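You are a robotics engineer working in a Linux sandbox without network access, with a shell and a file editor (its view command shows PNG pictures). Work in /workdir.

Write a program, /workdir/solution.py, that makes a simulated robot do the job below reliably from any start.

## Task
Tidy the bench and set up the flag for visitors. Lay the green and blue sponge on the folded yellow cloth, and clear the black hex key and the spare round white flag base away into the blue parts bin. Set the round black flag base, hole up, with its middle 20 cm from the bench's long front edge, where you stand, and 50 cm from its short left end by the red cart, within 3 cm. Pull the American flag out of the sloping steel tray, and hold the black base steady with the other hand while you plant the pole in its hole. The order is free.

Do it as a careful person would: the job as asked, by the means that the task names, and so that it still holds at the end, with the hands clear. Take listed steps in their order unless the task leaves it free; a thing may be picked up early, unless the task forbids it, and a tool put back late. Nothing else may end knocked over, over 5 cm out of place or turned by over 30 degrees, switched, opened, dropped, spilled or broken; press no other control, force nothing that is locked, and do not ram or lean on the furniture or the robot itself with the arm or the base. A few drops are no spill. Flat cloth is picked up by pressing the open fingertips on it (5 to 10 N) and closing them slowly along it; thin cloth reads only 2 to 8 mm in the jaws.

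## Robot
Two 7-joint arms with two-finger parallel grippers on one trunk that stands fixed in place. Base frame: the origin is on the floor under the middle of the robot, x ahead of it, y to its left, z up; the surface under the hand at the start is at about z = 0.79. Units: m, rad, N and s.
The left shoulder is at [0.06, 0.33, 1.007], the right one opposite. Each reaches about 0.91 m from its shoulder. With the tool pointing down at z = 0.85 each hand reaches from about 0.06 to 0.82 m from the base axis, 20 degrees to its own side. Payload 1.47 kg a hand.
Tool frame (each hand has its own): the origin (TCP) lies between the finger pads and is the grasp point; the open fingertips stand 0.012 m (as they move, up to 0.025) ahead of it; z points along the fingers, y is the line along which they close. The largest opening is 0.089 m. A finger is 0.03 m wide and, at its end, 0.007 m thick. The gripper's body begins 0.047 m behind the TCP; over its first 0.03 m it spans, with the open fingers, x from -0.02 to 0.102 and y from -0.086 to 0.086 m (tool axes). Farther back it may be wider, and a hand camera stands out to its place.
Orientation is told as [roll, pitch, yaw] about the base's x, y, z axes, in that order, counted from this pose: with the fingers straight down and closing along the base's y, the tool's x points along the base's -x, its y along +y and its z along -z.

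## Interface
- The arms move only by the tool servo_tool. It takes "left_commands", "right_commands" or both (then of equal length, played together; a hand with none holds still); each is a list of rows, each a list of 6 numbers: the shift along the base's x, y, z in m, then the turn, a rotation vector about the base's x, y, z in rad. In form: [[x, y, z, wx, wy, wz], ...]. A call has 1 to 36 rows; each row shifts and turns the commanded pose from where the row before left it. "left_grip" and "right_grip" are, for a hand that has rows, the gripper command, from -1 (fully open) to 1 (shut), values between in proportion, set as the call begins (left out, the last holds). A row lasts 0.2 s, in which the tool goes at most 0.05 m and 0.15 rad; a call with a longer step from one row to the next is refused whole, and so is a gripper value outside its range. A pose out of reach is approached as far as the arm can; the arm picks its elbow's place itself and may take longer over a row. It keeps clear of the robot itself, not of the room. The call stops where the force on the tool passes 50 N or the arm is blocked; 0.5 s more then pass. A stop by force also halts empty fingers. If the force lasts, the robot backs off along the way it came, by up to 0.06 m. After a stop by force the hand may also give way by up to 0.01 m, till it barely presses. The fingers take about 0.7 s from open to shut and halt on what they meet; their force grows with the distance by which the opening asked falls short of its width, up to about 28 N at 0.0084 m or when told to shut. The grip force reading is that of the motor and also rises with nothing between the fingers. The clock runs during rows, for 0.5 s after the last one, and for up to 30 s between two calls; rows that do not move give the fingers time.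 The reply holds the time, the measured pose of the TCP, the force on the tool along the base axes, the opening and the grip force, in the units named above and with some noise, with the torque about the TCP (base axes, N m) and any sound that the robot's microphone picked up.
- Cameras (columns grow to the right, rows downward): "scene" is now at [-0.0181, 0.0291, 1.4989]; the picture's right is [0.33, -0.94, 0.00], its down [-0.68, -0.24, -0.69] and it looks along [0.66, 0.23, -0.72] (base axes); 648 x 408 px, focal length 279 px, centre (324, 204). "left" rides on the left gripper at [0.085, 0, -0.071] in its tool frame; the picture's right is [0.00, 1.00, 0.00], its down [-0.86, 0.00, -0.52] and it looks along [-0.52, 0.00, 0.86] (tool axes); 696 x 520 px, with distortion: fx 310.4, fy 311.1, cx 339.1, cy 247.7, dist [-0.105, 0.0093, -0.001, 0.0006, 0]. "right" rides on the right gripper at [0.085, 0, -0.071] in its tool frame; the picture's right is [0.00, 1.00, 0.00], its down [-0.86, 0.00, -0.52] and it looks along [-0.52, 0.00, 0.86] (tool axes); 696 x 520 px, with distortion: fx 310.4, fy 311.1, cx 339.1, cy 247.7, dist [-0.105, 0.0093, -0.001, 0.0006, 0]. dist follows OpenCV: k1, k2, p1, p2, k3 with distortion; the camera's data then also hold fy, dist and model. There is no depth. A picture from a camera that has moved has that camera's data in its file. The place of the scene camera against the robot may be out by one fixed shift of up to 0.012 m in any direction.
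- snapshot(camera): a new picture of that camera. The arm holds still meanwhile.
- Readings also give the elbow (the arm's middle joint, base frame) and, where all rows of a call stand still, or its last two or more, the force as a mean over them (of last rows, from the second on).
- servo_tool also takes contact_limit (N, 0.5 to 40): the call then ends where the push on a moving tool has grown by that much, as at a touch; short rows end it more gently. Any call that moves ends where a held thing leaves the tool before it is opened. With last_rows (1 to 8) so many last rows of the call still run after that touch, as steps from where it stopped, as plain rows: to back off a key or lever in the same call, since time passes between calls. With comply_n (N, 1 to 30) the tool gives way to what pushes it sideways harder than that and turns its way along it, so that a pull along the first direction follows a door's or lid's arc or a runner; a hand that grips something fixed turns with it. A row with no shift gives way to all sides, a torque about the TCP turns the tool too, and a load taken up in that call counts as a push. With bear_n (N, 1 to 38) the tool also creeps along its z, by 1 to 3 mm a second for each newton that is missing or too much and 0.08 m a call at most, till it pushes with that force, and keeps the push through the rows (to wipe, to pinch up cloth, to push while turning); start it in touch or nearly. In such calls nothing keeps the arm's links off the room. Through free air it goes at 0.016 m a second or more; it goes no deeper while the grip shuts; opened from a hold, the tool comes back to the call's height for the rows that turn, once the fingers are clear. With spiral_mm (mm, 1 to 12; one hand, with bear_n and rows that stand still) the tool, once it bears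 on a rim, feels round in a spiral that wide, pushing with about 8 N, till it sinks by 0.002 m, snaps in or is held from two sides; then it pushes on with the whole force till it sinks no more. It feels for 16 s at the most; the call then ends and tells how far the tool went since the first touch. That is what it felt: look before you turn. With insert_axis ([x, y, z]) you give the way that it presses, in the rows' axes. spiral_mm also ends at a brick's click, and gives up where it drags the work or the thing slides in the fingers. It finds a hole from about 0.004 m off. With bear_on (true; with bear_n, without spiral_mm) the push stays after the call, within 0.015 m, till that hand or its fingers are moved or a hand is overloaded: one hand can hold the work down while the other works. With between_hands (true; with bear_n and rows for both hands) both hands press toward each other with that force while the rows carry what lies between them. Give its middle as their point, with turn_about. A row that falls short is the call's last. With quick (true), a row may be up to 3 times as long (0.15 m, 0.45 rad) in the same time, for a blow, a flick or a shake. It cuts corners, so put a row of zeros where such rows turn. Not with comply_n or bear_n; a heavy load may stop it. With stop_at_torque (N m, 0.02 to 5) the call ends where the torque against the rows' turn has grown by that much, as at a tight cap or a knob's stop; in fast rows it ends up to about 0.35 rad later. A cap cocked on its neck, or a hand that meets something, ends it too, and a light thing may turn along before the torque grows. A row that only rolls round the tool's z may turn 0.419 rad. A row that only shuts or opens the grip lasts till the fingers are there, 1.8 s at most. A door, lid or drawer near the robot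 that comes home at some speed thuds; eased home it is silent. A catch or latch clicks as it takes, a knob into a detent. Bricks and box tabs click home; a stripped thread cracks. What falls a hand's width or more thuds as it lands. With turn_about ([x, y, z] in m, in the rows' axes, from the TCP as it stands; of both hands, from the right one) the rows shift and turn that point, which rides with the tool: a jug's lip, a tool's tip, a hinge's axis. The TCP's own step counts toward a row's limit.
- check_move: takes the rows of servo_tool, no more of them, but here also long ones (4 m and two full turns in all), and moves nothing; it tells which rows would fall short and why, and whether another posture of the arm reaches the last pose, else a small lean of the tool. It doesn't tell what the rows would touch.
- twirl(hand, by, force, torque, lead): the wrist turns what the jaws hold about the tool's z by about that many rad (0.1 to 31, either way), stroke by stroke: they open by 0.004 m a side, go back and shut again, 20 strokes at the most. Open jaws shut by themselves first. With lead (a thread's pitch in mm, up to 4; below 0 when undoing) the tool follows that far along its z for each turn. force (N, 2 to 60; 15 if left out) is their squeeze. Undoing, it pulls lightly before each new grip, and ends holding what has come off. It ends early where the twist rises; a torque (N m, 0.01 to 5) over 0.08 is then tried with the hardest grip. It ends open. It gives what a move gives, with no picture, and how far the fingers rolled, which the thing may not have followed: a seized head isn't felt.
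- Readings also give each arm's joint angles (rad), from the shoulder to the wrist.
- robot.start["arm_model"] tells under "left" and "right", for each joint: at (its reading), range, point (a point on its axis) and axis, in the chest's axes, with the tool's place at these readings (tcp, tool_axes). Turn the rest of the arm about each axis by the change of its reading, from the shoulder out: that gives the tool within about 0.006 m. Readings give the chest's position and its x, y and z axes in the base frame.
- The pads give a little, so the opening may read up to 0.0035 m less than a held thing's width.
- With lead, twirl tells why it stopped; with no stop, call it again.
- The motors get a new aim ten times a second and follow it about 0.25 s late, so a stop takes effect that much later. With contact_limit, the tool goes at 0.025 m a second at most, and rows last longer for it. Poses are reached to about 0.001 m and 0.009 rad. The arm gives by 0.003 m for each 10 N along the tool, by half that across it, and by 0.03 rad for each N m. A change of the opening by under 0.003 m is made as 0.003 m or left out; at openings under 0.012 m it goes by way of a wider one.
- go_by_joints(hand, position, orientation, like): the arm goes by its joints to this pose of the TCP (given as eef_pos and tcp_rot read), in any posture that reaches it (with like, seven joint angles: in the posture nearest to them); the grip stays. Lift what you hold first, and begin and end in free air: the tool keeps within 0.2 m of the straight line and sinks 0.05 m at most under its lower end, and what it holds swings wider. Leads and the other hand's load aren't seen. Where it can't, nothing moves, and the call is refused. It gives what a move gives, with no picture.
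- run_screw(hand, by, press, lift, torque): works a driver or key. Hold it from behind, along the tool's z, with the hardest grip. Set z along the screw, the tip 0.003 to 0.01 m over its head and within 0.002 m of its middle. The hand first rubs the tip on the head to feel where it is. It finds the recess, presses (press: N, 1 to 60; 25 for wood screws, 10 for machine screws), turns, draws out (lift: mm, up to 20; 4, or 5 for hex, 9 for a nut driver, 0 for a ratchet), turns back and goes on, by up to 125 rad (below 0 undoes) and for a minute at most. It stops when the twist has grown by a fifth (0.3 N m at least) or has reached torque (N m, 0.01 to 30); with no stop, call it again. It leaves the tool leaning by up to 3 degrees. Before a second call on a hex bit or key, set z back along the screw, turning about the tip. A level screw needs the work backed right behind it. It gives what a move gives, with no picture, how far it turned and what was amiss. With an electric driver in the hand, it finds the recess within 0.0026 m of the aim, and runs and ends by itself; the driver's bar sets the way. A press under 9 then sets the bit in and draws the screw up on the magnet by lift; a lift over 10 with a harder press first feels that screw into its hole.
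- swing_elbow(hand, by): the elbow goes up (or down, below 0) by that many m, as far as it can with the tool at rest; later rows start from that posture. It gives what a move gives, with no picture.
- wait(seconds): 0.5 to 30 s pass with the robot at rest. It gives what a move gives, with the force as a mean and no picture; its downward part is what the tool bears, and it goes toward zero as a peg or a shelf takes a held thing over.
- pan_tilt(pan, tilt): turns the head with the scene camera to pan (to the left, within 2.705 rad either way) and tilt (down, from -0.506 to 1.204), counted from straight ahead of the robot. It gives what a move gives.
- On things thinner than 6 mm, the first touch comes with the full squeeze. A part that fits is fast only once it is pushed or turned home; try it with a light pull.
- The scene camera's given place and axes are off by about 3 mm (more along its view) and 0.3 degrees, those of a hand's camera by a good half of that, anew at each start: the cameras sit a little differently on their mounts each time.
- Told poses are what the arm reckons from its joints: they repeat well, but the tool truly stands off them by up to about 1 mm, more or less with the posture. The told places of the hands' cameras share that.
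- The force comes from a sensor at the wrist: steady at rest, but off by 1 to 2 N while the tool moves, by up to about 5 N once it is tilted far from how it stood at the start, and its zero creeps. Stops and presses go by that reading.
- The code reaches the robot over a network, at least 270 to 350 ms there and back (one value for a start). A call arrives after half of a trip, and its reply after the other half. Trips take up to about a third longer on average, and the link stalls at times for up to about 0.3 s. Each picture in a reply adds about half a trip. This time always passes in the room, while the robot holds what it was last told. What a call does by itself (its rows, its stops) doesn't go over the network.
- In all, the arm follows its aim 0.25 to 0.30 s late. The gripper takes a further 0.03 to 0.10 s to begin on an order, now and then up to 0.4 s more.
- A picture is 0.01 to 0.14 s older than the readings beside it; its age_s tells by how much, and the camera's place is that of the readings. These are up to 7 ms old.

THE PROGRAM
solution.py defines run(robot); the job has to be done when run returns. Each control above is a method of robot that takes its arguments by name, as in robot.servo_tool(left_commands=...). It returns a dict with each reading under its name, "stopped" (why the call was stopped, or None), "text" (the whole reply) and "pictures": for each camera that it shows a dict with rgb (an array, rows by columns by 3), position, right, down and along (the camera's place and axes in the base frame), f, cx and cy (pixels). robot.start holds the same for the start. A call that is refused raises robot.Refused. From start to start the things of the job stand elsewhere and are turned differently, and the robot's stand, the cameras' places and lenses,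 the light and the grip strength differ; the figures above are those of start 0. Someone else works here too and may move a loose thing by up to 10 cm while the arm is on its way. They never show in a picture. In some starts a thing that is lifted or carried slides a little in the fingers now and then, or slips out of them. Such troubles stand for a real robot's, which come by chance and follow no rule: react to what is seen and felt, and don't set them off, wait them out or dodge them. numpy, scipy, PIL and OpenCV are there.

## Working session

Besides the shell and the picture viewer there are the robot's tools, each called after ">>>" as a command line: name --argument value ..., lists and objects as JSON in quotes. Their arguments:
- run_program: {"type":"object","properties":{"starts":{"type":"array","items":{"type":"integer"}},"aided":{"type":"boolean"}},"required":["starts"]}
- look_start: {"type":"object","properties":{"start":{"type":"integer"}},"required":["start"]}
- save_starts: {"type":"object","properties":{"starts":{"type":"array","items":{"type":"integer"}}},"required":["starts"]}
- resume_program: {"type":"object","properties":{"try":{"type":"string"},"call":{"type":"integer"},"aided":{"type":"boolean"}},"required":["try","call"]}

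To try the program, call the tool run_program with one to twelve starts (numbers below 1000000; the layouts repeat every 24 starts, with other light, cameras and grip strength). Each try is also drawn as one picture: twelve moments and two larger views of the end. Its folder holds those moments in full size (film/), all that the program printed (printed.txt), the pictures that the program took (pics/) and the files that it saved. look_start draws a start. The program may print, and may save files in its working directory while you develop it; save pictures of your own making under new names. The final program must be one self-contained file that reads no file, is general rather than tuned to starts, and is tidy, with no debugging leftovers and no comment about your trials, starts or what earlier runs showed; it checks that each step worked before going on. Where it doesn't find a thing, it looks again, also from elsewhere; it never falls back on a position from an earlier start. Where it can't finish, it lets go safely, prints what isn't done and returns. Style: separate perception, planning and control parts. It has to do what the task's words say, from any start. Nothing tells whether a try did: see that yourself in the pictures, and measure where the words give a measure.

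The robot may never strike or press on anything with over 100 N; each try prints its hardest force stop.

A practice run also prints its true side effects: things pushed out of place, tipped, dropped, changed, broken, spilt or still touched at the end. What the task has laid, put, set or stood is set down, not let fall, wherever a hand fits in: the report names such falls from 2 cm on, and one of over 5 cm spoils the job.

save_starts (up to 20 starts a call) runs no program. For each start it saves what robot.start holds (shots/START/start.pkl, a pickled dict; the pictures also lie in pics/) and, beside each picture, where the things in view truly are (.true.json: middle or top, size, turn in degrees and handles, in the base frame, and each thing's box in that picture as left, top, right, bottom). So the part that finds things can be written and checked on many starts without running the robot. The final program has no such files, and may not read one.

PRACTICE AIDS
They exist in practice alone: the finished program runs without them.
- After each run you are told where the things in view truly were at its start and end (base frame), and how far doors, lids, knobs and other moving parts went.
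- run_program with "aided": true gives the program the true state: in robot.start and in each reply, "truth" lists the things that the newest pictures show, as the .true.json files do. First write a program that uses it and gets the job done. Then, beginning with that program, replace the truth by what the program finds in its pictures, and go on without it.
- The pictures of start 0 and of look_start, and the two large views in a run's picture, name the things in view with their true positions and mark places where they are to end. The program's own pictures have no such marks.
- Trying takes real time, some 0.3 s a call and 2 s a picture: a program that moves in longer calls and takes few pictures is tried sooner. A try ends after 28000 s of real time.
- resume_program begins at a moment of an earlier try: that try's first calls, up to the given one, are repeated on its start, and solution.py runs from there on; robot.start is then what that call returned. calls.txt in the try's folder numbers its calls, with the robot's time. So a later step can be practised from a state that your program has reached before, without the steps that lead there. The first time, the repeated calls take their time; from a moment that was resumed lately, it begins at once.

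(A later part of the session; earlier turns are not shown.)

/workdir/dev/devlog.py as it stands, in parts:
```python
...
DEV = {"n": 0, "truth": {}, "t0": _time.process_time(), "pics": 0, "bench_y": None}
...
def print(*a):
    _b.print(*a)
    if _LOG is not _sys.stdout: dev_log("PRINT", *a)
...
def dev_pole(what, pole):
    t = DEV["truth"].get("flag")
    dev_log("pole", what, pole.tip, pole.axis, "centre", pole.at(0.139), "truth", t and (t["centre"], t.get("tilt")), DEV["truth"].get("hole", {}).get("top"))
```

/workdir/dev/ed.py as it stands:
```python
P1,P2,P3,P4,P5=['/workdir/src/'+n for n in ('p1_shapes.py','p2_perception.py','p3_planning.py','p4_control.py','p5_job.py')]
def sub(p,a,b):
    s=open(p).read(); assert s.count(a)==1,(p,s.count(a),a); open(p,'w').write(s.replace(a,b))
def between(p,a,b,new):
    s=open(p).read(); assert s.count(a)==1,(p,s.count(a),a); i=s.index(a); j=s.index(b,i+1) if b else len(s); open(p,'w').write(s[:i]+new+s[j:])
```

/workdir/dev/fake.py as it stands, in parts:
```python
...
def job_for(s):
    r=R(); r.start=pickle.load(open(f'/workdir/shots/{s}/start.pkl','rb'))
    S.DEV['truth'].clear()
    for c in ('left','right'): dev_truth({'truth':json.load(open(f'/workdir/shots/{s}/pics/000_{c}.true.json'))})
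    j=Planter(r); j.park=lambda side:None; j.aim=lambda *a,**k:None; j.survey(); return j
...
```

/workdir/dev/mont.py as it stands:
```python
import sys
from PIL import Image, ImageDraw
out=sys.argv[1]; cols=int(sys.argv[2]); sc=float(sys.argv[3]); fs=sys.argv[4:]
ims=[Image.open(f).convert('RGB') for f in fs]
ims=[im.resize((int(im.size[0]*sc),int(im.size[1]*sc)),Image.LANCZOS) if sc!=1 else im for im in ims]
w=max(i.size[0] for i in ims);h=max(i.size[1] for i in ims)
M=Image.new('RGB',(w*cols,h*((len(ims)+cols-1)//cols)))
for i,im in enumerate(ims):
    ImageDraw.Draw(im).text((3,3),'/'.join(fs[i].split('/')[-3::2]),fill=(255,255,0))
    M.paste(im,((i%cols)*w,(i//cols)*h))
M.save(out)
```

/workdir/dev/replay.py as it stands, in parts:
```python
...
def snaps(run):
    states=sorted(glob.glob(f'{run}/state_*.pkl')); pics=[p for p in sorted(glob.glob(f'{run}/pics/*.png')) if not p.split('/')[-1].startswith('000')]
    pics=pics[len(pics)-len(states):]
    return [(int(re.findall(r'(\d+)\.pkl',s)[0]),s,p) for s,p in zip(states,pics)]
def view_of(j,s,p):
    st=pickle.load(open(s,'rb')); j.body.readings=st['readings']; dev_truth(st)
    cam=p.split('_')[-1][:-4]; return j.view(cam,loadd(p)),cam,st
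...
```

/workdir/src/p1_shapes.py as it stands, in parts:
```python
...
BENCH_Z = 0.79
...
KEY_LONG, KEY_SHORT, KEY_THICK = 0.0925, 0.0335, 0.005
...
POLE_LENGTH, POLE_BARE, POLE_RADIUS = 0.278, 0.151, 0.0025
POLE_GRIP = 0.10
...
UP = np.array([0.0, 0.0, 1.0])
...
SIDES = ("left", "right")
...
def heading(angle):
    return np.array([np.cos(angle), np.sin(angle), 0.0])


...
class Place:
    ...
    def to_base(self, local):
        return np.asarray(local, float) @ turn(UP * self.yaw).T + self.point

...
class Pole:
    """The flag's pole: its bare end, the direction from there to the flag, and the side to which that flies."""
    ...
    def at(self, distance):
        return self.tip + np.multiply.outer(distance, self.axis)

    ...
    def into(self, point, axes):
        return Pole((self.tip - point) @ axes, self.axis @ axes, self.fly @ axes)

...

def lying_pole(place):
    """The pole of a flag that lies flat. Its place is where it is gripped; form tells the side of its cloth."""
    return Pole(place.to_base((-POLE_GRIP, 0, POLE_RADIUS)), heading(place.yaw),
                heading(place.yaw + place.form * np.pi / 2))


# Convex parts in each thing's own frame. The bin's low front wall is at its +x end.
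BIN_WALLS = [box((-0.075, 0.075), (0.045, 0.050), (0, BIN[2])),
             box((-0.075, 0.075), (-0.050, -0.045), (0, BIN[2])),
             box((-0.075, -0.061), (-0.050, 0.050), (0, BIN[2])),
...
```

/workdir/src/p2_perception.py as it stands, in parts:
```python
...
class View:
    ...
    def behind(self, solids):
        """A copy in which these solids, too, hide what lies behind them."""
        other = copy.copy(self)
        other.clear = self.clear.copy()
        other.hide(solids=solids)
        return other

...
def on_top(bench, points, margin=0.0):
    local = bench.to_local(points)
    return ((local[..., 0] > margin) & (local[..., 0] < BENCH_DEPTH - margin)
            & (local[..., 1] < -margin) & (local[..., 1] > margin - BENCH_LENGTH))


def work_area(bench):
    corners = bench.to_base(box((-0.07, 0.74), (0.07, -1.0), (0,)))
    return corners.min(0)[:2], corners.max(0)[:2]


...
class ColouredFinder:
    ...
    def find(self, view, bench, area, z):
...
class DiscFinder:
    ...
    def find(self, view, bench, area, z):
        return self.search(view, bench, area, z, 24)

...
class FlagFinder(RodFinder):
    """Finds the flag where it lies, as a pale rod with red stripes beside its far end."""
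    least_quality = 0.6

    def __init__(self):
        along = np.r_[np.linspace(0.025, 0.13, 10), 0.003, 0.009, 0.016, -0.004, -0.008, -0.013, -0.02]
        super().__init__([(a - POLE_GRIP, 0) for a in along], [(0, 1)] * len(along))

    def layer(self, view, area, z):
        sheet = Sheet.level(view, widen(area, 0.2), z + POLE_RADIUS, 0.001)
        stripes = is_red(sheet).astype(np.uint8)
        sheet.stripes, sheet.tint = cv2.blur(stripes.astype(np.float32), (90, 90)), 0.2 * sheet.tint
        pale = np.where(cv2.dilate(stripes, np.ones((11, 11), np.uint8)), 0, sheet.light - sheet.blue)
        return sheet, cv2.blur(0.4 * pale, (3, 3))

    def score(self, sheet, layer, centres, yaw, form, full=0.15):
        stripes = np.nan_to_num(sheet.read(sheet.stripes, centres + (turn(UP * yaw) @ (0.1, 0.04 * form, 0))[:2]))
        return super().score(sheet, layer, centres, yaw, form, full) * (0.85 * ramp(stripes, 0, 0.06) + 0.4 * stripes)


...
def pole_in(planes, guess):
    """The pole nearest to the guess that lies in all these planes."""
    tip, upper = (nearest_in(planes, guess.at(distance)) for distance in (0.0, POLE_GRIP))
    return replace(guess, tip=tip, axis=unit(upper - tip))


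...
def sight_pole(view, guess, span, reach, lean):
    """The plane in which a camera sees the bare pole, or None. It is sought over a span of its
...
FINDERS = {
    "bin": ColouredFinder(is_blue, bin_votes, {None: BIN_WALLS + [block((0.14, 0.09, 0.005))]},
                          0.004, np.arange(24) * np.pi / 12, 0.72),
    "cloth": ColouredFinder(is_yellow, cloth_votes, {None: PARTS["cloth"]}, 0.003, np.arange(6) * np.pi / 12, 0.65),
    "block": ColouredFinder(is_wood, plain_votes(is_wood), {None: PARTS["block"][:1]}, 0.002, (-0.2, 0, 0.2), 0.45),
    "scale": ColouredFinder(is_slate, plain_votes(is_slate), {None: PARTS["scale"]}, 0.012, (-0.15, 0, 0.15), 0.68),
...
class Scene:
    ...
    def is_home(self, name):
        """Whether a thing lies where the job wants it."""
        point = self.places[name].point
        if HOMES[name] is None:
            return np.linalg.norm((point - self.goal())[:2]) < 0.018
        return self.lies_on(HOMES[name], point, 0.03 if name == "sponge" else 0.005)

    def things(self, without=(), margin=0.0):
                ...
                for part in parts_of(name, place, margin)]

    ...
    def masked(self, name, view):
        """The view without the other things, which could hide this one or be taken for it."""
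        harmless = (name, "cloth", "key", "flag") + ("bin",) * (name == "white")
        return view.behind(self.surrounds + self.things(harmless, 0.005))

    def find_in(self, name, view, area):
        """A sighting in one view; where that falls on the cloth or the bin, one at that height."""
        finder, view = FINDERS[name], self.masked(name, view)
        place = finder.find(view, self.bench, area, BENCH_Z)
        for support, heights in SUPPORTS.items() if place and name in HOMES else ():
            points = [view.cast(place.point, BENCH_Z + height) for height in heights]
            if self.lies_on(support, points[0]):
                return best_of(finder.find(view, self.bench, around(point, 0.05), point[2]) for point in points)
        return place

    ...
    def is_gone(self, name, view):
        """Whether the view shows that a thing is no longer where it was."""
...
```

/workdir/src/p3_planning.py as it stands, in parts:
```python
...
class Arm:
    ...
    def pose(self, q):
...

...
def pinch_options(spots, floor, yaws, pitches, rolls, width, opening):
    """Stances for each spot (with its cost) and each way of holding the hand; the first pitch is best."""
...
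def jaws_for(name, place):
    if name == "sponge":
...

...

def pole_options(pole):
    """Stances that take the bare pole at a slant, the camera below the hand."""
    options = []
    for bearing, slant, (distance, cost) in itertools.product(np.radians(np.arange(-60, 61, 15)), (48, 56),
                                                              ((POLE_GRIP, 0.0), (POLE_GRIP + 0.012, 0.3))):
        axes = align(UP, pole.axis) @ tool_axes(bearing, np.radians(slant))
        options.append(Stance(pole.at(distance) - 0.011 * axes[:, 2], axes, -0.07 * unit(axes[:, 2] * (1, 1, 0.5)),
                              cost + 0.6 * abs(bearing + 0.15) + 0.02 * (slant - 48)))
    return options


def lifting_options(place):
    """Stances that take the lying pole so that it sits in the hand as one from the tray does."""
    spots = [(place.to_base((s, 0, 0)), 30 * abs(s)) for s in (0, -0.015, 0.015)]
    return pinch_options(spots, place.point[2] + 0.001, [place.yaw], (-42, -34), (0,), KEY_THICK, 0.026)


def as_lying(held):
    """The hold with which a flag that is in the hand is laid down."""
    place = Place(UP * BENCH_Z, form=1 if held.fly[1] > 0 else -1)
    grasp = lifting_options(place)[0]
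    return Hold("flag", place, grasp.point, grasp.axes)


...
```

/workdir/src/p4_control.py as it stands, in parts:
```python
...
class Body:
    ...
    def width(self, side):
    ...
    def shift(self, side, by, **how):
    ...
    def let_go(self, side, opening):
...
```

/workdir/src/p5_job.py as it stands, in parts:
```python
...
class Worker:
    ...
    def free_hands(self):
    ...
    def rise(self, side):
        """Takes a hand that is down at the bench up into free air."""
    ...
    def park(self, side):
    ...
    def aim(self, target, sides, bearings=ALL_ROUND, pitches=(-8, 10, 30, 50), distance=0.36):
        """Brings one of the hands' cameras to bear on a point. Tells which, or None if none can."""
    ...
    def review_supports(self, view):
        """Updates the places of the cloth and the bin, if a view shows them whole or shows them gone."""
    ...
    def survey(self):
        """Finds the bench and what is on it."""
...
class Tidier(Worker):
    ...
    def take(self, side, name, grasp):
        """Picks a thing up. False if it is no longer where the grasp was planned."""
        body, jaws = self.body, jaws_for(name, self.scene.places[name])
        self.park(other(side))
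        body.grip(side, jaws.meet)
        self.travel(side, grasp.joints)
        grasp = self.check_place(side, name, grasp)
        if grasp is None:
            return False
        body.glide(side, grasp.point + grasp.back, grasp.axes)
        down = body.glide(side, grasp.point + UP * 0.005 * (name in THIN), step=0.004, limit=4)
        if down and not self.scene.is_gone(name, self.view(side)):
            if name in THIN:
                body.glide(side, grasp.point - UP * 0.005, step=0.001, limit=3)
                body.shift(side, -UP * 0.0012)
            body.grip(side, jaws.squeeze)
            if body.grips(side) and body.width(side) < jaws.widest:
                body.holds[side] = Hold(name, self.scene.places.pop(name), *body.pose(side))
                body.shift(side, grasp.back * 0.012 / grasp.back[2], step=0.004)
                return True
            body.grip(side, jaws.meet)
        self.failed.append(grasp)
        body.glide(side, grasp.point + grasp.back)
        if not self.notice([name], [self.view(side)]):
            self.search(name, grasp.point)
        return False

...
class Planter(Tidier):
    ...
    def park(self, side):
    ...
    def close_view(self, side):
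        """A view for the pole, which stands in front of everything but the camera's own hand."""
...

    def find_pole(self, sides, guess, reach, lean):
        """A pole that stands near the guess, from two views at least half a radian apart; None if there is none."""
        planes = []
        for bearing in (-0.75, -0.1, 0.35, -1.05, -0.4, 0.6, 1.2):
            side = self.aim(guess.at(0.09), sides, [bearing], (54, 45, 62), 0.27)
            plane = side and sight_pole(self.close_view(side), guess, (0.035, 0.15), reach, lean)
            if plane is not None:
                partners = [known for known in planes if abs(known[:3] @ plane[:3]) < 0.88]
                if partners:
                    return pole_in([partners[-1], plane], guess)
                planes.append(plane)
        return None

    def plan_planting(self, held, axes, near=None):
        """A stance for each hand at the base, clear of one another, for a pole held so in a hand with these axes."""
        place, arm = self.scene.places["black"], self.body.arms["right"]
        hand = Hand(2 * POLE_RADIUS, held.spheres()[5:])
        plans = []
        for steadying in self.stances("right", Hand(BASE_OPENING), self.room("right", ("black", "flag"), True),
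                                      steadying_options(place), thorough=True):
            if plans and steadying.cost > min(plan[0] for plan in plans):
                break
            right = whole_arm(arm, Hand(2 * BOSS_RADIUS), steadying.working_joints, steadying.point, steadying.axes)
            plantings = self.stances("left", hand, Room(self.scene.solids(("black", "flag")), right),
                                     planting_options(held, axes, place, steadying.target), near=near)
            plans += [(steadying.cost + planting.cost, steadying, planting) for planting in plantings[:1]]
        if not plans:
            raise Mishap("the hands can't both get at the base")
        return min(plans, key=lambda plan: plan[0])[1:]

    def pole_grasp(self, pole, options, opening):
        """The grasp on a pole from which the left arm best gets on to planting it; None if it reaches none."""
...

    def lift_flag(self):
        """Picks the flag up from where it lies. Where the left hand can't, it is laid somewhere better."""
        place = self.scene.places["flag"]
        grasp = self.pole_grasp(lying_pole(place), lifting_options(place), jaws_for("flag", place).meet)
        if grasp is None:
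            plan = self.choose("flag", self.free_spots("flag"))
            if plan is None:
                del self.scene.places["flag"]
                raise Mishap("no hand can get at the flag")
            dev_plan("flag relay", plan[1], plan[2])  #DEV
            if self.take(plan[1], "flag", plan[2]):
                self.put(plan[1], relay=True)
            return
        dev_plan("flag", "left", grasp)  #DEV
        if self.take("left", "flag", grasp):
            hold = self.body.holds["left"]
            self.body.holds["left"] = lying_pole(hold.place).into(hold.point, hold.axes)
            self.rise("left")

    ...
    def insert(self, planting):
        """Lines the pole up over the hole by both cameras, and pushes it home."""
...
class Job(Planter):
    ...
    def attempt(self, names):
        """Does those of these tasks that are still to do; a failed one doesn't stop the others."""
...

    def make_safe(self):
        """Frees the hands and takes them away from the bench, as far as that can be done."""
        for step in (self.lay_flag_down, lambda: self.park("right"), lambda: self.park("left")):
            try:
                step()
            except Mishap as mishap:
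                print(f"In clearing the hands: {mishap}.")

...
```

```bash
cd /workdir; cat dev/replay.py dev/ed.py dev/exp9.py dev/devlog.py dev/build.py dev/sum.py dev/show.py dev/lg.sh; ls runs/028_start8 runs/028_start8/pics | head -40
```

```text
# rebuilds the views of a run from its pictures and states
import sys,pickle,glob,json,time,re
sys.path.insert(0,'/workdir'); sys.path.insert(0,'/workdir/dev'); import solution as S; from solution import *
from cam import loadd
from fake import job_for,R
def snaps(run):
    states=sorted(glob.glob(f'{run}/state_*.pkl')); pics=[p for p in sorted(glob.glob(f'{run}/pics/*.png')) if not p.split('/')[-1].startswith('000')]
    pics=pics[len(pics)-len(states):]
    return [(int(re.findall(r'(\d+)\.pkl',s)[0]),s,p) for s,p in zip(states,pics)]
def view_of(j,s,p):
    st=pickle.load(open(s,'rb')); j.body.readings=st['readings']; dev_truth(st)
    cam=p.split('_')[-1][:-4]; return j.view(cam,loadd(p)),cam,st
if __name__=='__main__':
    run=sys.argv[1]; j=job_for(int(run.rstrip('/').split('start')[-1])%24); names=sys.argv[2].split(','); sel=set(map(int,sys.argv[3:]))
    for n,s,p in snaps(run):
        if sel and n not in sel: continue
        v,cam,st=view_of(j,s,p); S.DEV['n']=n
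        for name in names:
            k=j.scene.places.get(name); t=time.time()
            f=FINDERS[name].find(j.scene.masked(name,v),j.scene.bench,around(k.point,.17) if k else work_area(j.scene.bench),BENCH_Z); dev_seen(j,name,f)
            if k: j.scene.is_gone(name,v)
P1,P2,P3,P4,P5=['/workdir/src/'+n for n in ('p1_shapes.py','p2_perception.py','p3_planning.py','p4_control.py','p5_job.py')]
def sub(p,a,b):
    s=open(p).read(); assert s.count(a)==1,(p,s.count(a),a); open(p,'w').write(s.replace(a,b))
def between(p,a,b,new):
    s=open(p).read(); assert s.count(a)==1,(p,s.count(a),a); i=s.index(a); j=s.index(b,i+1) if b else len(s); open(p,'w').write(s[:i]+new+s[j:])
def dev_before_flag(robot, start_no):
    job = dev_resume(robot, Job, start_no); sc = job.scene
    sc.places.pop("key", None); sc.places.pop("white", None)
    sc.places["sponge"] = Place(sc.places["cloth"].point + UP * CLOTH[2], 0.0, 1.0, SPONGE)
    sc.places["black"] = Place(sc.goal())
    job.undone = {"flag": "no"}
    return job
def dev_which(robot):
    import json
    return json.load(open("/workdir/dev/exp_args.json"))
def run(robot):
    args = dev_which(robot); job = dev_before_flag(robot, args["start"]); body = job.body
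    if args.get("drop"):
        plant, state = job.plant, {"n": 0}
        def dropping():
            state["n"] += 1
            if state["n"] == 1:
                p, a = body.pose("left"); t = job.scene.bench.to_base(args["drop"])
                body.glide("left", t, turn(UP * args.get("spin", 0)) @ a, step=0.02)
                body.grip("left", 0.03); body.grip("left", 0.0)
            return plant()
        job.plant = dropping
    if args.get("skew"):
        measure, state2 = job.measure_pole, {"n": 0}
        def skewed(*a, **k):
            state2["n"] += 1
            if state2["n"] <= 2: raise Skew("pretended")
            return measure(*a, **k)
        job.measure_pole = skewed
    job.attempt(("flag",)); job.make_safe(); print(job.undone)
import time as _time, pickle as _pickle
np.set_printoptions(precision=4, suppress=True, linewidth=220)
DEV = {"n": 0, "truth": {}, "t0": _time.process_time(), "pics": 0, "bench_y": None}
import builtins as _b, os as _os, sys as _sys
_LOG = _sys.stdout if _os.environ.get("DEVOUT") or _os.getcwd() == "/workdir" and __name__ == "solution" else open("log.txt", "w", buffering=1)
def dev_log(*a):
    _b.print(f"[{DEV['n']:3d}]", *a, file=_LOG)
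def print(*a):
    _b.print(*a)
    if _LOG is not _sys.stdout: dev_log("PRINT", *a)
def dev_truth(reply):
    tr = reply.get("truth") if hasattr(reply, "get") else None
    if not tr: return
    things = tr["things"] if isinstance(tr, dict) and "things" in tr else tr
    if isinstance(things, dict): things = [t for v in things.values() for t in (v["things"] if isinstance(v, dict) else v)]
    for t in things:
        if not isinstance(t, dict): continue
        n = {'folded cleaning cloth': 'cloth', 'parts bin': 'bin', 'hex key': 'key', 'pin block': 'block', 'small american flag': 'flag', "black stand's hole": 'hole'}.get(t["name"], t["name"])
        if n == 'flag desk stand': DEV["truth"].setdefault('_stands', []).append(t); DEV["truth"]['_stands'] = DEV["truth"]['_stands'][-2:]
        DEV["truth"][n] = t
def dev_call(body, control, args, reply):
    DEV["n"] += 1
    dev_truth(reply)
    if control == "snapshot":
        cam = args["camera"]
        _pickle.dump({"readings": {k: v for k, v in body.readings.items() if k not in ("pictures", "text")}, "truth": reply.get("truth"), "holds": {s: h and dict(h.__dict__, place=getattr(h, 'place', None) and h.place.__dict__) for s, h in body.holds.items()}}, open(f"state_{DEV['n']:03d}.pkl", "wb"))
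        dev_log("   snap", cam); return
    side = args.get("hand") or ("left" if "left_commands" in args else "right")
    extra = {k: (round(v, 2) if isinstance(v, float) else v) for k, v in args.items() if k not in ("hand", "position", "orientation", "like", "left_commands", "right_commands")}
    sound = [l for l in reply["text"].split("\n") if "sound" in l.lower() or "heard" in l.lower() or "spiral" in l.lower() or "felt" in l.lower()]
    dev_log("  ", control[:5], side[0], extra or "", "p", body.reading(side, "eef_pos"), "w", body.width(side), "gf", body.reading(side, "grip_force"), "F", body.reading(side, "ft_force"), "t", reply["time"], "cpu", round(_time.process_time() - DEV["t0"]), ("STOP " + str(reply["stopped"])) if reply["stopped"] else "", sound or "")
def dev_seen(job, name, place):
    if not DEV["truth"]: dev_truth(job.start)
    if place is None: return dev_log("seen", name, None)
    T = DEV["truth"]; t = T.get(name); e = ""
    if name in ("white", "black") and T.get('_stands'):
        t = min(T['_stands'], key=lambda t: np.linalg.norm(np.array(t["centre"][:2]) - place.point[:2]))
    if t and "centre" in t:
        c = np.array(t["centre"][:2])
        if name == "key" and "yaw" in t: c = c + .0155 * heading(np.radians(t['yaw'] - 90))[:2] - .001 * heading(np.radians(t['yaw']))[:2]
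        e = f"err {np.round((place.point[:2] - c) * 1e3, 1)} tyaw {t.get('yaw')} tilt {t.get('tilt')}"
    dev_log("seen", name, place.point, f"yaw {np.degrees(place.yaw):.0f} q {place.quality:.2f}", place.form, e)
def dev_bench(job):
    dev_log("bench", job.scene.bench.point, round(np.degrees(job.scene.bench.yaw), 2), "goal", job.scene.goal())
def dev_plan(name, side, st, relay=False):
    z = st.axes[:, 2]
    dev_log("PLAN", name, side, "relay" if relay else "", "cost", round(float(st.cost), 2), st.point, "z", np.round(z, 2), "x", np.round(st.axes[:, 0], 2), "back", st.back, "q", np.round(st.joints, 2))
def dev_resume(robot, cls, start_no):
    """A job object for a resumed try: the arm model and the scene come from the saved start."""
    class Fake:
        Refused = robot.Refused
        start = _pickle.load(open(f"/workdir/shots/{start_no}/start.pkl", "rb"))
    job = cls(Fake()); pictures = [Fake.start["pictures"][s] for s in SIDES]
    job.scene = Scene(job.bench_from(dict(zip(SIDES, pictures))))
    job.notice(ON_BENCH, [job.view(s, p) for s, p in zip(SIDES, pictures)])
    job.body.robot = robot; job.body.call("wait", seconds=0.5)
    return job
def dev_pole(what, pole):
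    t = DEV["truth"].get("flag")
    dev_log("pole", what, pole.tip, pole.axis, "centre", pole.at(0.139), "truth", t and (t["centre"], t.get("tilt")), DEV["truth"].get("hole", {}).get("top"))
import sys,glob,re
final='final' in sys.argv
parts=[open(f).read().rstrip('\n')+'\n' for f in sorted(glob.glob('/workdir/src/p*.py'))]
if final:
    s='\n\n'.join(parts); s=''.join(l for l in s.splitlines(True) if not l.rstrip().endswith('#DEV'))
else:
    s='\n\n'.join(parts[:1]+[open('/workdir/dev/devlog.py').read()]+parts[1:])
    for a in sys.argv[1:]:
        if a.endswith('.py'): s+='\n\n'+open(a).read()
compile(s,'solution.py','exec'); open('/workdir/solution.py','w').write(s); print(len(s.splitlines()),'lines')
# condensed log: sum.py RUN [starts...] [-v]
import sys,glob,re,os
v='-v' in sys.argv; a=[x for x in sys.argv[1:] if x!='-v']
for d in sorted(glob.glob(f'/workdir/runs/{int(a[0]):03d}_*'),key=lambda d:int(d.split('start')[-1])):
    s=d.split('start')[-1]
    if a[1:] and s not in a[1:]: continue
    f=d+'/log.txt' if os.path.exists(d+'/log.txt') else d+'/printed.txt'
    print('=====',s); taps=0; out=[]
    for l in open(f):
        l=l.rstrip(); n=l[:5]
        if ' tap ' in l: taps+=1
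        elif 'PLAN' in l:
            m=re.search(r'PLAN (.*?) (left|right) (relay)? ?cost (\S+)',l); out.append(f'{n}{m[1]}/{m[2][0]}{"R" if m[3] else ""} {m[4]}')
        elif 'STOP' in l:
            if 'changed by as much' not in l: out.append('\n  !!'+l[:30]+l[l.index('STOP'):][:150]+'\n')
            elif v: out.append(n+'touch')
        elif 'seen' in l and 'pole' not in l:
            m=re.search(r'seen (\w+) .*err \[ *(\S+) +(\S+) *\]',l)
            if l.endswith('None') and 'q' not in l: out.append(n+'no '+l.split('seen ')[1].split()[0])
            elif m and max(abs(float(m[2])),abs(float(m[3])))>7: out.append(f'{n}ERR {m[1]} {m[2]} {m[3]}')
        elif 'rate' in l:
            r=l.split()[-1]
            if r=='None' or float(r)<0.75: out.append(n+l[6:26])
        elif 'REFUSED' in l: out.append(n+'refused')
        elif 'PRINT' in l or not l.startswith('['): out.append('\n  !!'+l[:200]+'\n')
        elif 'set down' in l: out.append('dn '+l.split()[-1])
        elif 'depth' in l: out.append(f'taps {taps} depth {float(l.split()[-2])*1e3:.0f}'); taps=0
        elif "['" in l and 'thud' in l: out.append('\n  !!'+n+l[l.index("['"):]+'\n')
    print('; '.join(out))
# montage of a run's pictures by call number: show.py RUN scale cols n1 n2 ...
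import sys,glob,re,subprocess
run=glob.glob(f'/workdir/runs/{int(sys.argv[1]):03d}_*')
run=[r for r in run if len(run)==1 or r.endswith('start'+sys.argv[2])][0]; args=sys.argv[3:] if len(glob.glob(f'/workdir/runs/{int(sys.argv[1]):03d}_*'))>1 else sys.argv[2:]
states=sorted(glob.glob(f'{run}/state_*.pkl')); pics=[p for p in sorted(glob.glob(f'{run}/pics/*.png'),key=lambda p:int(p.split('/')[-1].split('_')[0])) if not p.split('/')[-1].startswith('000')]
pics=pics[len(pics)-len(states):]; m={int(re.findall(r'(\d+)\.pkl',s)[0]):p for s,p in zip(states,pics)}
fs=[m[int(n)] for n in args[2:]]; print(fs)
subprocess.run(['python3','/workdir/dev/mont.py','/tmp/m.png',args[1],args[0]]+fs)
#!/bin/bash
# short log of a run folder (default: newest)
d=${1:-$(ls -d /workdir/runs/* | tail -1)}; [ -d "$d" ] || d=$(ls -d /workdir/runs/$1* | tail -1)
grep -vE "^\[ *[0-9]+\] +(servo|go_by|snap|wait)|^\[  0\] seen|route" $d/log.txt | sed -E 's/ x \[[^]]*\] back \[[^]]*\]//' | cut -c1-${2:-190}
runs/028_start8:
calls.txt
film
film.png
log.txt
pics
printed.txt
solution.py
state_003.pkl
state_005.pkl
state_008.pkl
state_017.pkl
state_021.pkl
state_024.pkl
state_027.pkl
state_030.pkl
state_032.pkl
state_036.pkl
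state_038.pkl
state_041.pkl
state_044.pkl
state_046.pkl
state_050.pkl
state_053.pkl
state_058.pkl
state_060.pkl
state_063.pkl
state_066.pkl
state_072.pkl
state_075.pkl
state_078.pkl
state_084.pkl
state_087.pkl
state_090.pkl
state_096.pkl
state_099.pkl
state_103.pkl
state_106.pkl
state_109.pkl
state_115.pkl
```

```bash
cd /workdir; python3 dev/build.py; bash dev/lg.sh 028 150 | head -70; python3 dev/show.py 28 0.6 3 21 24 27 30 32 36 38 41 44
```

```text
2317 lines
[  3] pole line rival 0.0118 0.0591 0.51 seen 0.115 off -0.0152 slope -0.01
[  5] pole line rival 0.0119 0.0648 0.56 seen 0.115 off -0.0099 slope -0.005
[  5] pole in tray [0.7787 0.1496 0.9471] [-0.0089  0.2543  0.9671] centre [0.7774 0.185  1.0815] truth ([0.778, 0.182, 1.081], 15) [0.511, -0.071, 0.
[  5] PLAN pole left  cost 0.73 [0.7698 0.1749 1.0514] z [ 0.72  0.02 -0.69] q [ 0.13  0.16  0.13  1.85 -0.6   0.4  -2.05]
[  8] pole line rival 0.0 0.0599 0.6 seen 0.1 off -0.0002 slope -0.004
[ 14] PRINT With the flag: the left hand lost what it held.
[ 17] seen bin [ 0.3705 -0.0915  0.79  ] yaw 277 q 0.93 None err [-5.5 -2.5] tyaw 8.0 tilt 0
[ 17] seen flag None
[ 21] seen flag None
[ 24] seen bin [ 0.3719 -0.0957  0.79  ] yaw 278 q 0.92 None err [-4.1 -6.7] tyaw 8.0 tilt 0
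[ 24] seen flag [ 0.5281 -0.0221  0.79  ] yaw 210 q 0.63 -1 err [40.1 18.9] tyaw 109.0 tilt 107
[ 24] PLAN flag left  cost 5.14 [ 0.5365 -0.0171  0.82  ] z [ 0.48  0.28 -0.83] q [ 0.42  0.38  0.46  1.79 -0.88  1.07  1.84]
[ 27] seen flag None
[ 27] rate flag 1.0
[ 30] rate flag -0.16161787509918213
[ 32] seen flag None
[ 36] seen flag None
[ 38] seen flag None
[ 41] seen bin [ 0.3728 -0.0954  0.79  ] yaw 279 q 0.91 None err [-3.2 -6.4] tyaw 8.0 tilt 0
[ 41] seen flag None
[ 44] seen flag None
[ 46] seen flag None
[ 50] seen bin [ 0.3722 -0.0946  0.79  ] yaw 277 q 0.93 None err [-3.8 -5.6] tyaw 8.0 tilt 0
[ 50] seen flag None
[ 53] rate bin 0.8380146824130227
[ 53] seen flag [ 0.4671 -0.0301  0.79  ] yaw 23 q 0.75 1 err [-41.9  24.9] tyaw 130.0 tilt 105
[ 53] PLAN flag left  cost 3.1 [ 0.458  -0.0339  0.82  ] z [-0.51 -0.22 -0.83] q [ 0.07  0.61  0.63  1.47  0.17  1.46 -2.12]
[ 58] seen flag None
[ 58] rate flag -0.03940894082188606
[ 58] seen flag None
[ 60] rate bin 0.9226689478186484
[ 60] seen flag [ 0.4766 -0.0866  0.79  ] yaw 40 q 0.69 1 err [-32.4 -31.6] tyaw 130.0 tilt 105
[ 60] PLAN flag left  cost 3.49 [ 0.469  -0.0929  0.82  ] z [-0.43 -0.36 -0.83] q [ 0.12  0.63  0.64  1.48  0.23  1.25 -1.84]
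[ 63] seen flag [ 0.4681 -0.0866  0.79  ] yaw 40 q 0.65 1 err [-40.9 -31.6] tyaw 130.0 tilt 105
[ 66] rate flag 1.0
[ 72] seen flag [ 0.4641 -0.0901  0.79  ] yaw 40 q 0.66 1 err [-44.9 -36.1] tyaw 129.0 tilt 105
[ 72] PLAN flag left  cost 5.23 [ 0.4681 -0.0868  0.82  ] z [-0.43 -0.36 -0.83] q [ 0.11  0.62  0.64  1.5   0.24  1.26 -1.86]
[ 75] seen flag [ 0.4671 -0.0881  0.79  ] yaw 39 q 0.73 1 err [-41.9 -34.1] tyaw 129.0 tilt 105
[ 78] rate flag 1.0
[ 84] seen flag [ 0.4671 -0.0876  0.79  ] yaw 39 q 0.73 1 err [-41.9 -33.6] tyaw 129.0 tilt 105
[ 84] PLAN flag left  cost 5.33 [ 0.4733 -0.0826  0.8195] z [-0.52 -0.42 -0.74] q [ 0.07  0.7   0.65  1.44  0.32  1.34 -1.93]
[ 87] seen flag None
[ 87] rate flag 1.0
[ 90] rate flag 1.0
[ 96] seen flag [ 0.4661 -0.0861  0.79  ] yaw 40 q 0.66 1 err [-42.9 -32.1] tyaw 129.0 tilt 105
[ 96] PLAN flag left  cost 5.13 [ 0.4585 -0.0924  0.82  ] z [-0.43 -0.36 -0.83] q [ 0.12  0.6   0.64  1.54  0.25  1.23 -1.85]
[ 99] seen flag [ 0.4646 -0.0896  0.79  ] yaw 39 q 0.67 1 err [-44.4 -35.6] tyaw 129.0 tilt 105
[103] seen flag [ 0.4671 -0.0861  0.79  ] yaw 40 q 0.74 1 err [-41.9 -32.1] tyaw 129.0 tilt 105
[103] PLAN flag left  cost 6.84 [ 0.4732 -0.081   0.8195] z [-0.51 -0.43 -0.74] q [ 0.06  0.68  0.65  1.46  0.33  1.31 -1.93]
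[106] seen flag [ 0.4671 -0.0861  0.79  ] yaw 40 q 0.66 1 err [-41.9 -32.1] tyaw 129.0 tilt 105
[109] rate flag 1.0
[115] seen flag [ 0.4581 -0.0906  0.79  ] yaw 38 q 0.66 1 err [-49.9 -37.6] tyaw 129.0 tilt 105
[115] PLAN flag left  cost 10.25 [ 0.4621 -0.0874  0.82  ] z [-0.44 -0.35 -0.83] q [ 0.11  0.61  0.64  1.51  0.24  1.26 -1.87]
[118] seen flag [ 0.4666 -0.0856  0.79  ] yaw 38 q 0.73 1 err [-41.4 -32.6] tyaw 129.0 tilt 105
[121] rate flag 1.0
[127] seen flag [ 0.4646 -0.0841  0.79  ] yaw 40 q 0.73 1 err [-42.4 -32.1] tyaw 128.0 tilt 105
[127] PLAN flag left  cost 6.91 [ 0.457  -0.0904  0.82  ] z [-0.43 -0.36 -0.83] q [ 0.11  0.59  0.64  1.55  0.26  1.23 -1.86]
[130] seen flag [ 0.4661 -0.0841  0.79  ] yaw 38 q 0.81 1 err [-40.9 -32.1] tyaw 128.0 tilt 105
[133] rate flag 1.0
[139] seen flag [ 0.4651 -0.0841  0.79  ] yaw 39 q 0.74 1 err [-41.9 -32.1] tyaw 128.0 tilt 105
[141] PRINT {'flag': 'too many tries failed'}
['/workdir/runs/028_start8/pics/149_right.png', '/workdir/runs/028_start8/pics/153_left.png', '/workdir/runs/028_start8/pics/156_left.png', '/workdir/runs/028_start8/pics/160_left.png', '/workdir/runs/028_start8/pics/162_left.png', '/workdir/runs/028_start8/pics/166_right.png', '/workdir/runs/028_start8/pics/168_right.png', '/workdir/runs/028_start8/pics/172_left.png', '/workdir/runs/028_start8/pics/175_right.png']
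```

View /tmp/m.png

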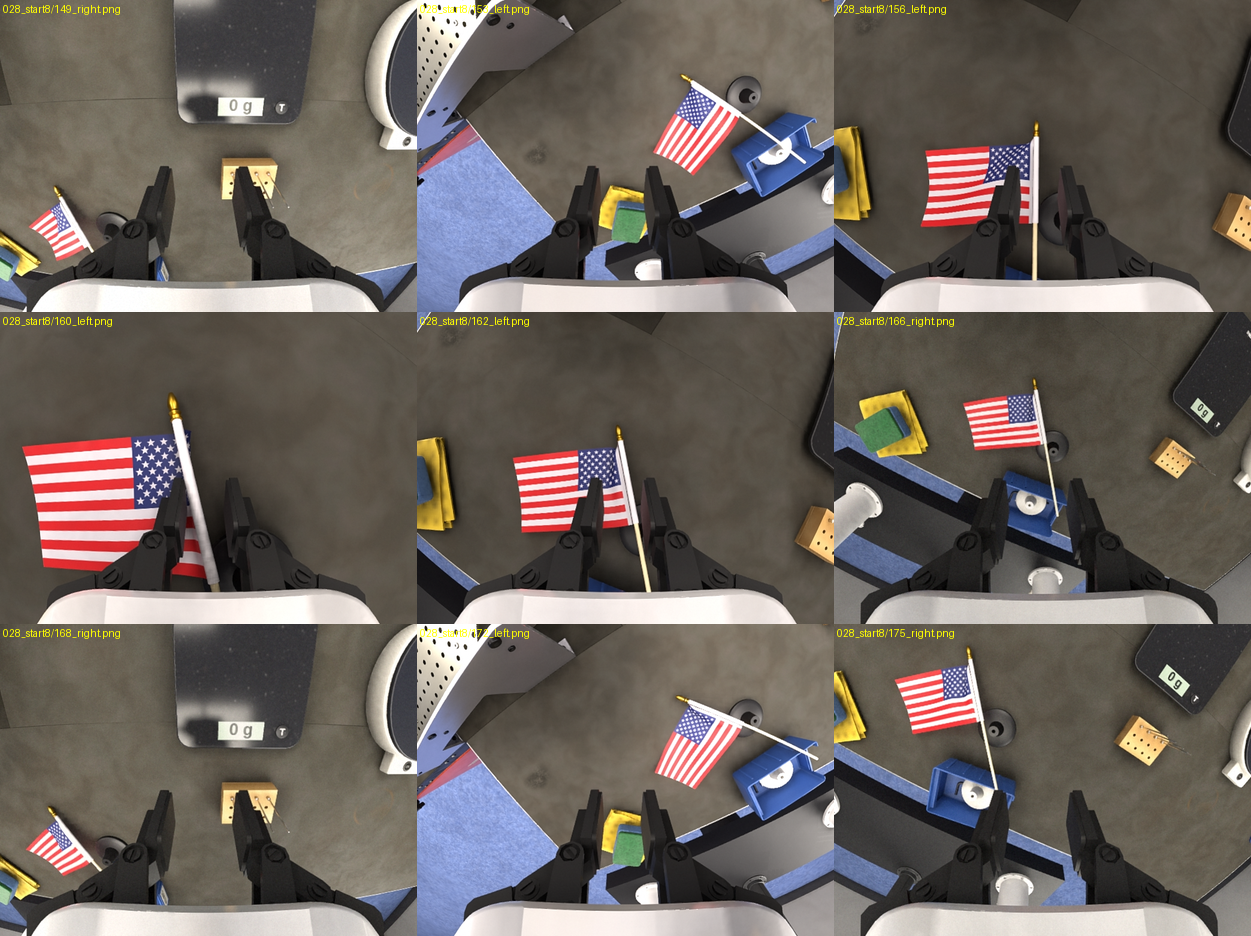

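```bash
cd /workdir; cat dev/fake.py | head -40; cat > dev/t_flag.py <<'EOF'
import sys; sys.path.insert(0,'/workdir/dev')
from replay import *
import builtins
run=sys.argv[1]; j=job_for(int(run.rstrip('/').split('start')[-1])%24); sel=set(map(int,sys.argv[2:]))
for n,s,p in snaps(run):
    if sel and n not in sel: continue
    v,cam,st=view_of(j,s,p); v=v.behind(j.scene.surrounds); out=[]
    for dz in (0,0.025,0.05):
        f=FINDERS['flag'].find(v,j.scene.bench,work_area(j.scene.bench),BENCH_Z+dz)
        out.append('None' if f is None else f'{f.point[:2].round(3)} y{np.degrees(f.yaw):4.0f} f{f.form:2d} q{f.quality:.2f}')
    builtins.print(n,cam,' | '.join(out),flush=True)
EOF
time python3 dev/t_flag.py runs/028_start8 17 21 24 27 30 32 36 38 41 44 50 53 58 60 63 2>&1 | grep -v '^\['
```

```text
# plans from the start pictures only, no robot
import sys,pickle,time,json
sys.path.insert(0,'/workdir'); import solution as S; from solution import *
class R:
    class Refused(Exception): pass
def job_for(s):
    r=R(); r.start=pickle.load(open(f'/workdir/shots/{s}/start.pkl','rb'))
    S.DEV['truth'].clear()
    for c in ('left','right'): dev_truth({'truth':json.load(open(f'/workdir/shots/{s}/pics/000_{c}.true.json'))})
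    j=Planter(r); j.park=lambda side:None; j.aim=lambda *a,**k:None; j.survey(); return j
if __name__=='__main__':
  for s in map(int,sys.argv[1:]):
    print('=====',s); t=time.time(); j=job_for(s)
    j.body.spheres=lambda side:whole_arm(j.body.arms[side],Hand(0.05),q:=parking_joints(j.body.arms[side]),*(x[0] for x in j.body.arms[side].pose(q)))
    for n in HOMES:
        t=time.time()
        if n not in j.scene.places: continue
        plan=j.plan_move(n,True)
        if not plan: print('NOPLAN',n); continue
        side,g,relay=plan; t1=time.time()-t; pl=j.scene.places.pop(n); hold=Hold(n,pl,g.point,g.axes); arm=j.body.arms[side]
        sts=j.settings(side,hold,j.free_spots(n) if relay else j.targets(n),g.working_joints); room=j.room(side); res='HIGH'; st=sts[0]
        for k,c in enumerate(distinct(sts)[:6]):
            r=low_route(arm,Hand(jaws_for(n,pl).squeeze+0.005,hold.spheres()),room,j.scene.bench,(g.point+g.back*0.012/0.11,g.axes),c,g.point[2])
            if r and can_follow(arm,room,g.working_joints,*r): res=f"{k} "+''.join('%x'%int(round(z*100)) for z in r[0][:,2]-g.point[2]); st=c; break
        print('RES',n,side,'relay'*relay,f'{g.cost:.2f} {st.cost:.2f} z {g.axes[:,2].round(2)} y {g.axes[2,1]:.2f} spin {np.degrees(turn_between(g.axes,st.axes)[2]):.0f}',res,f'{t1:.1f} {time.time()-t-t1:.1f}s')
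        j.scene.places[n]=replace(pl,point=st.target.point,yaw=st.target.yaw)
17 left [ 0.484 -0.031] y  26 f 1 q0.88 | [ 0.486 -0.04 ] y  24 f 1 q0.55 | [ 0.436 -0.07 ] y  24 f 1 q0.60
21 right [0.597 0.026] y 187 f-1 q0.18 | [0.519 0.012] y 172 f-1 q0.23 | [ 0.511 -0.044] y  11 f 1 q0.26
24 left [ 0.452 -0.072] y  31 f 1 q0.91 | [ 0.477 -0.053] y  31 f 1 q0.89 | [ 0.497 -0.037] y  31 f 1 q0.87
27 left [ 0.465 -0.056] y  29 f 1 q0.54 | [ 0.479 -0.048] y  29 f 1 q0.53 | [ 0.496 -0.039] y  28 f 1 q0.52
30 left [0.569 0.019] y 225 f-1 q0.32 | [0.57 0.02] y 221 f-1 q0.27 | [0.582 0.027] y 223 f-1 q0.29
32 left [ 0.517 -0.046] y  44 f 1 q0.25 | [ 0.529 -0.037] y  43 f 1 q0.42 | [0.586 0.01 ] y 217 f-1 q0.22
36 right [ 0.452 -0.104] y  40 f 1 q0.88 | [ 0.467 -0.091] y  40 f 1 q0.88 | [ 0.483 -0.078] y  40 f 1 q0.88
38 right [ 0.476 -0.017] y  25 f 1 q0.36 | [ 0.513 -0.036] y  22 f 1 q0.38 | [ 0.54 -0.06] y  24 f 1 q0.37
41 left [ 0.454 -0.111] y  41 f 1 q0.89 | [ 0.475 -0.091] y  40 f 1 q0.90 | [ 0.494 -0.07 ] y  42 f 1 q0.92
44 right [ 0.479 -0.063] y  37 f 1 q0.93 | [ 0.493 -0.062] y  37 f 1 q0.92 | [ 0.509 -0.06 ] y  37 f 1 q0.90
50 left [ 0.487 -0.091] y  48 f 1 q0.83 | [ 0.516 -0.051] y  48 f 1 q0.70 | [ 0.451 -0.109] y  44 f 1 q0.85
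53 right [0.378 0.055] y   7 f 1 q0.75 | [ 0.475 -0.057] y  23 f 1 q0.65 | [ 0.478 -0.084] y  24 f 1 q0.54
58 left [ 0.472 -0.104] y  48 f 1 q0.90 | [ 0.472 -0.095] y  47 f 1 q0.89 | [ 0.475 -0.082] y  46 f 1 q0.86
60 left [ 0.475 -0.087] y  41 f 1 q0.91 | [ 0.507 -0.055] y  44 f 1 q0.85 | [ 0.481 -0.077] y  42 f 1 q0.89
63 left [ 0.468 -0.087] y  40 f 1 q0.88 | [ 0.473 -0.084] y  40 f 1 q0.82 | [ 0.476 -0.083] y  40 f 1 q0.46
real	1m18.701s
user	1m14.004s
sys	0m5.490s
```

```bash
cd /workdir; rm -rf /tmp/src_bak_b; cp -r src /tmp/src_bak_b; cat > /tmp/e1.py <<'EOF'
import sys; sys.path.insert(0,'/workdir/dev')
from ed import *
between(P1,'def lying_pole(place):','\n\n# Convex parts in each','''def lying_pole(place, slope=0.0):
    """The pole of a flag that lies. Its place is under the spot where it is gripped; form tells the cloth's side."""
    axis = np.cos(slope) * heading(place.yaw) + np.sin(slope) * UP
    return Pole(place.point + UP * POLE_RADIUS - POLE_GRIP * axis, axis, heading(place.yaw + place.form * np.pi / 2))
''')
sub(P2,'''    least_quality = 0.6

    def __init__(self):
        along =''','''    least_quality = 0.7

    def __init__(self):
        along =''')
sub(P2,'''        """The view without the other things, which could hide this one or be taken for it."""
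        harmless = (name, "cloth", "key", "flag") + ("bin",) * (name == "white")
''','''        """The view without the other things, which could hide this one or be taken for it."""
        harmless = FINDERS if name == "flag" else (name, "cloth", "key", "flag") + ("bin",) * (name == "white")
''')
sub(P2,'''        place = finder.find(view, self.bench, area, BENCH_Z)
''','''        level = self.places[name].point[2] if name == "flag" and name in self.places else BENCH_Z
        place = finder.find(view, self.bench, area, level)
''')
between(P3,'def lifting_options(place):','\n\ndef as_lying','''def lifting_options(place, slope=0.0):
    """Stances that take the lying pole so that it sits in the hand as one from the tray does."""
    spots = [(place.to_base((s, 0, 0)), 30 * abs(s)) for s in (0, -0.015, 0.015)]
    pitches = np.degrees(slope) - np.array([42, 34, 27])
    return pinch_options(spots, place.point[2] + 0.001, [place.yaw], pitches, (0,), KEY_THICK, 0.026)
''')
between(P5,'    def find_pole(self, sides','    def plan_planting','''    def find_pole(self, sides, guess, reach, lean):
        """A pole near the guess, from two views at least half a radian apart; None if there is none."""
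        planes = []
        for bearing, pitches in pole_outlooks(guess):
            side = self.aim(guess.at(0.09), sides, [bearing], pitches, 0.27)
            plane = side and sight_pole(self.close_view(side), guess, (0.035, 0.15), reach, lean)
            if plane is not None:
                partners = [known for known in planes if abs(known[:3] @ plane[:3]) < 0.88]
                if partners:
                    return pole_in([partners[-1], plane], guess)
                planes.append(plane)
        return None

''')
sub(P3,'''def pole_options(pole):''','''def pole_outlooks(pole):
    """The bearings, each with its pitches, from which a standing or a lying pole is looked at."""
    if pole.axis[2] > 0.7:
        return [(bearing, (54, 45, 62)) for bearing in (-0.75, -0.1, 0.35, -1.05, -0.4, 0.6, 1.2)]
    yaw = np.arctan2(pole.axis[1], pole.axis[0])
    return [(yaw + aside, (15, 28)) for aside in (np.pi / 2, -np.pi / 2)] + [(yaw, (0, -15)), (yaw + np.pi, (0, -15))]


def pole_options(pole):''')
between(P5,'    def lift_flag(self):','        if grasp is None:\n            plan =','''    def level_flag(self):
        """Corrects the place of the lying flag, whose ends may rest on other things. Tells its slope."""
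        place = self.scene.places["flag"]
        pole = self.find_pole(self.free_hands(), lying_pole(place), 0.06, 0.4)
        dev_pole("lying", pole or lying_pole(place))  #DEV
        if pole is None or pole.at(POLE_GRIP)[2] < BENCH_Z + 0.008:
            place.point[2] = BENCH_Z
            return 0.0
        place.point, place.yaw = pole.at(POLE_GRIP) - UP * POLE_RADIUS, np.arctan2(pole.axis[1], pole.axis[0])
        return np.arcsin(pole.axis[2])

    def lift_flag(self):
        """Picks the flag up from where it lies. Where the left hand can't, it is laid somewhere better."""
        slope, place = self.level_flag(), self.scene.places["flag"]
        grasp = self.pole_grasp(lying_pole(place, slope), lifting_options(place, slope), jaws_for("flag", place).meet)
''')
sub(P5,'lying_pole(hold.place).into(','lying_pole(hold.place, slope).into(')

between(P5,'    def make_safe(self):','\n\ndef run(','''    def give_up_loads(self):
        """The last resort: lowers what is still held till it meets something, and lets go."""
        for side in SIDES:
            point = self.body.pose(side)[0]
            if self.body.holds[side] and on_top(self.scene.bench, point, 0.03):
                self.body.shift(side, UP * (BENCH_Z - point[2]), step=0.004, limit=3)
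                self.body.let_go(side, self.body.width(side) + 0.025)
                self.rise(side)

    def make_safe(self):
        """Frees the hands and takes them away from the bench, as far as that can be done."""
        for step in (self.lay_flag_down, self.give_up_loads, lambda: self.park("right"), lambda: self.park("left")):
            try:
                step()
            except Mishap as mishap:
                print(f"In clearing the hands: {mishap}.")

    def inspect(self):
        """Looks at the cloth and the bin once more; what is no longer there is to be done again."""
        for name in ("sponge", "white"):
            side = name not in self.undone and self.aim(self.scene.places[name].point, SIDES)
            if side:
                view = self.view(side)
                self.review_supports(view)
                if self.scene.is_gone(name, view) or not self.scene.is_home(name):
                    del self.scene.places[name]
                    self.undone[name] = "it did not stay in its place"

    def work(self):
        self.survey()
        try:
            self.attempt(("sponge", "key", "black", "key", "white", "sponge", "key", "black", "flag"))
            self.inspect()
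            self.attempt(("sponge", "white"))
        finally:
            self.make_safe()
''')
EOF
python3 /tmp/e1.py; echo '{"start":8,"drop":[0.22,-0.45,0.22]}' > dev/exp_args.json; python3 dev/build.py dev/exp9.py
```

```text
2393 lines
```

>>> resume_program --try "022_start8" --call 96 --aided true

```text
start 8: the program ran to its end; ended at 462 s after 94 calls; force stops 0; side effects: flag was dropped, not set down; picture: runs/030_start8/film.png
truly, at the start (base frame, m): sponge middle [0.772, -0.124, 0.806]; folded cleaning cloth middle [0.381, 0.254, 0.8], turned 37.0 degrees; flag desk stand middle [0.64, -0.162, 0.806], turned -66.0 degrees; demo bench top [0.69, -0.26, 0.79], turned -90.0 degrees; small american flag middle [0.778, 0.182, 1.081], turned 124.0 degrees; black stand's hole top [0.64, -0.162, 0.797], turned -66.0 degrees; flag desk stand middle [0.639, 0.269, 0.806], turned 9.0 degrees; parts bin middle [0.376, -0.089, 0.822], turned 8.0 degrees; hex key middle [0.718, 0.137, 0.792], turned 162.0 degrees; bolt middle [0.361, -0.091, 0.803], turned 98.0 degrees; nut middle [0.4, -0.106, 0.798], turned 98.0 degrees; washer middle [0.394, -0.061, 0.795], turned 98.0 degrees
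truly, at the end (base frame, m): sponge middle [0.38, 0.255, 0.826]; folded cleaning cloth middle [0.381, 0.254, 0.8], turned 37.0 degrees; flag desk stand middle [0.512, -0.072, 0.806], turned -84.0 degrees; demo bench top [0.69, -0.26, 0.79], turned -90.0 degrees; small american flag middle [0.516, -0.071, 0.937], turned 96.0 degrees; black stand's hole top [0.512, -0.072, 0.797], turned -84.0 degrees; flag desk stand middle [0.38, -0.092, 0.822], turned -66.0 degrees; parts bin middle [0.376, -0.089, 0.822], turned 8.0 degrees; hex key middle [0.363, -0.094, 0.796], turned 97.0 degrees
With the flag: the left hand lost what it held.
With the flag: the pole has shifted in the hand.
{}
```

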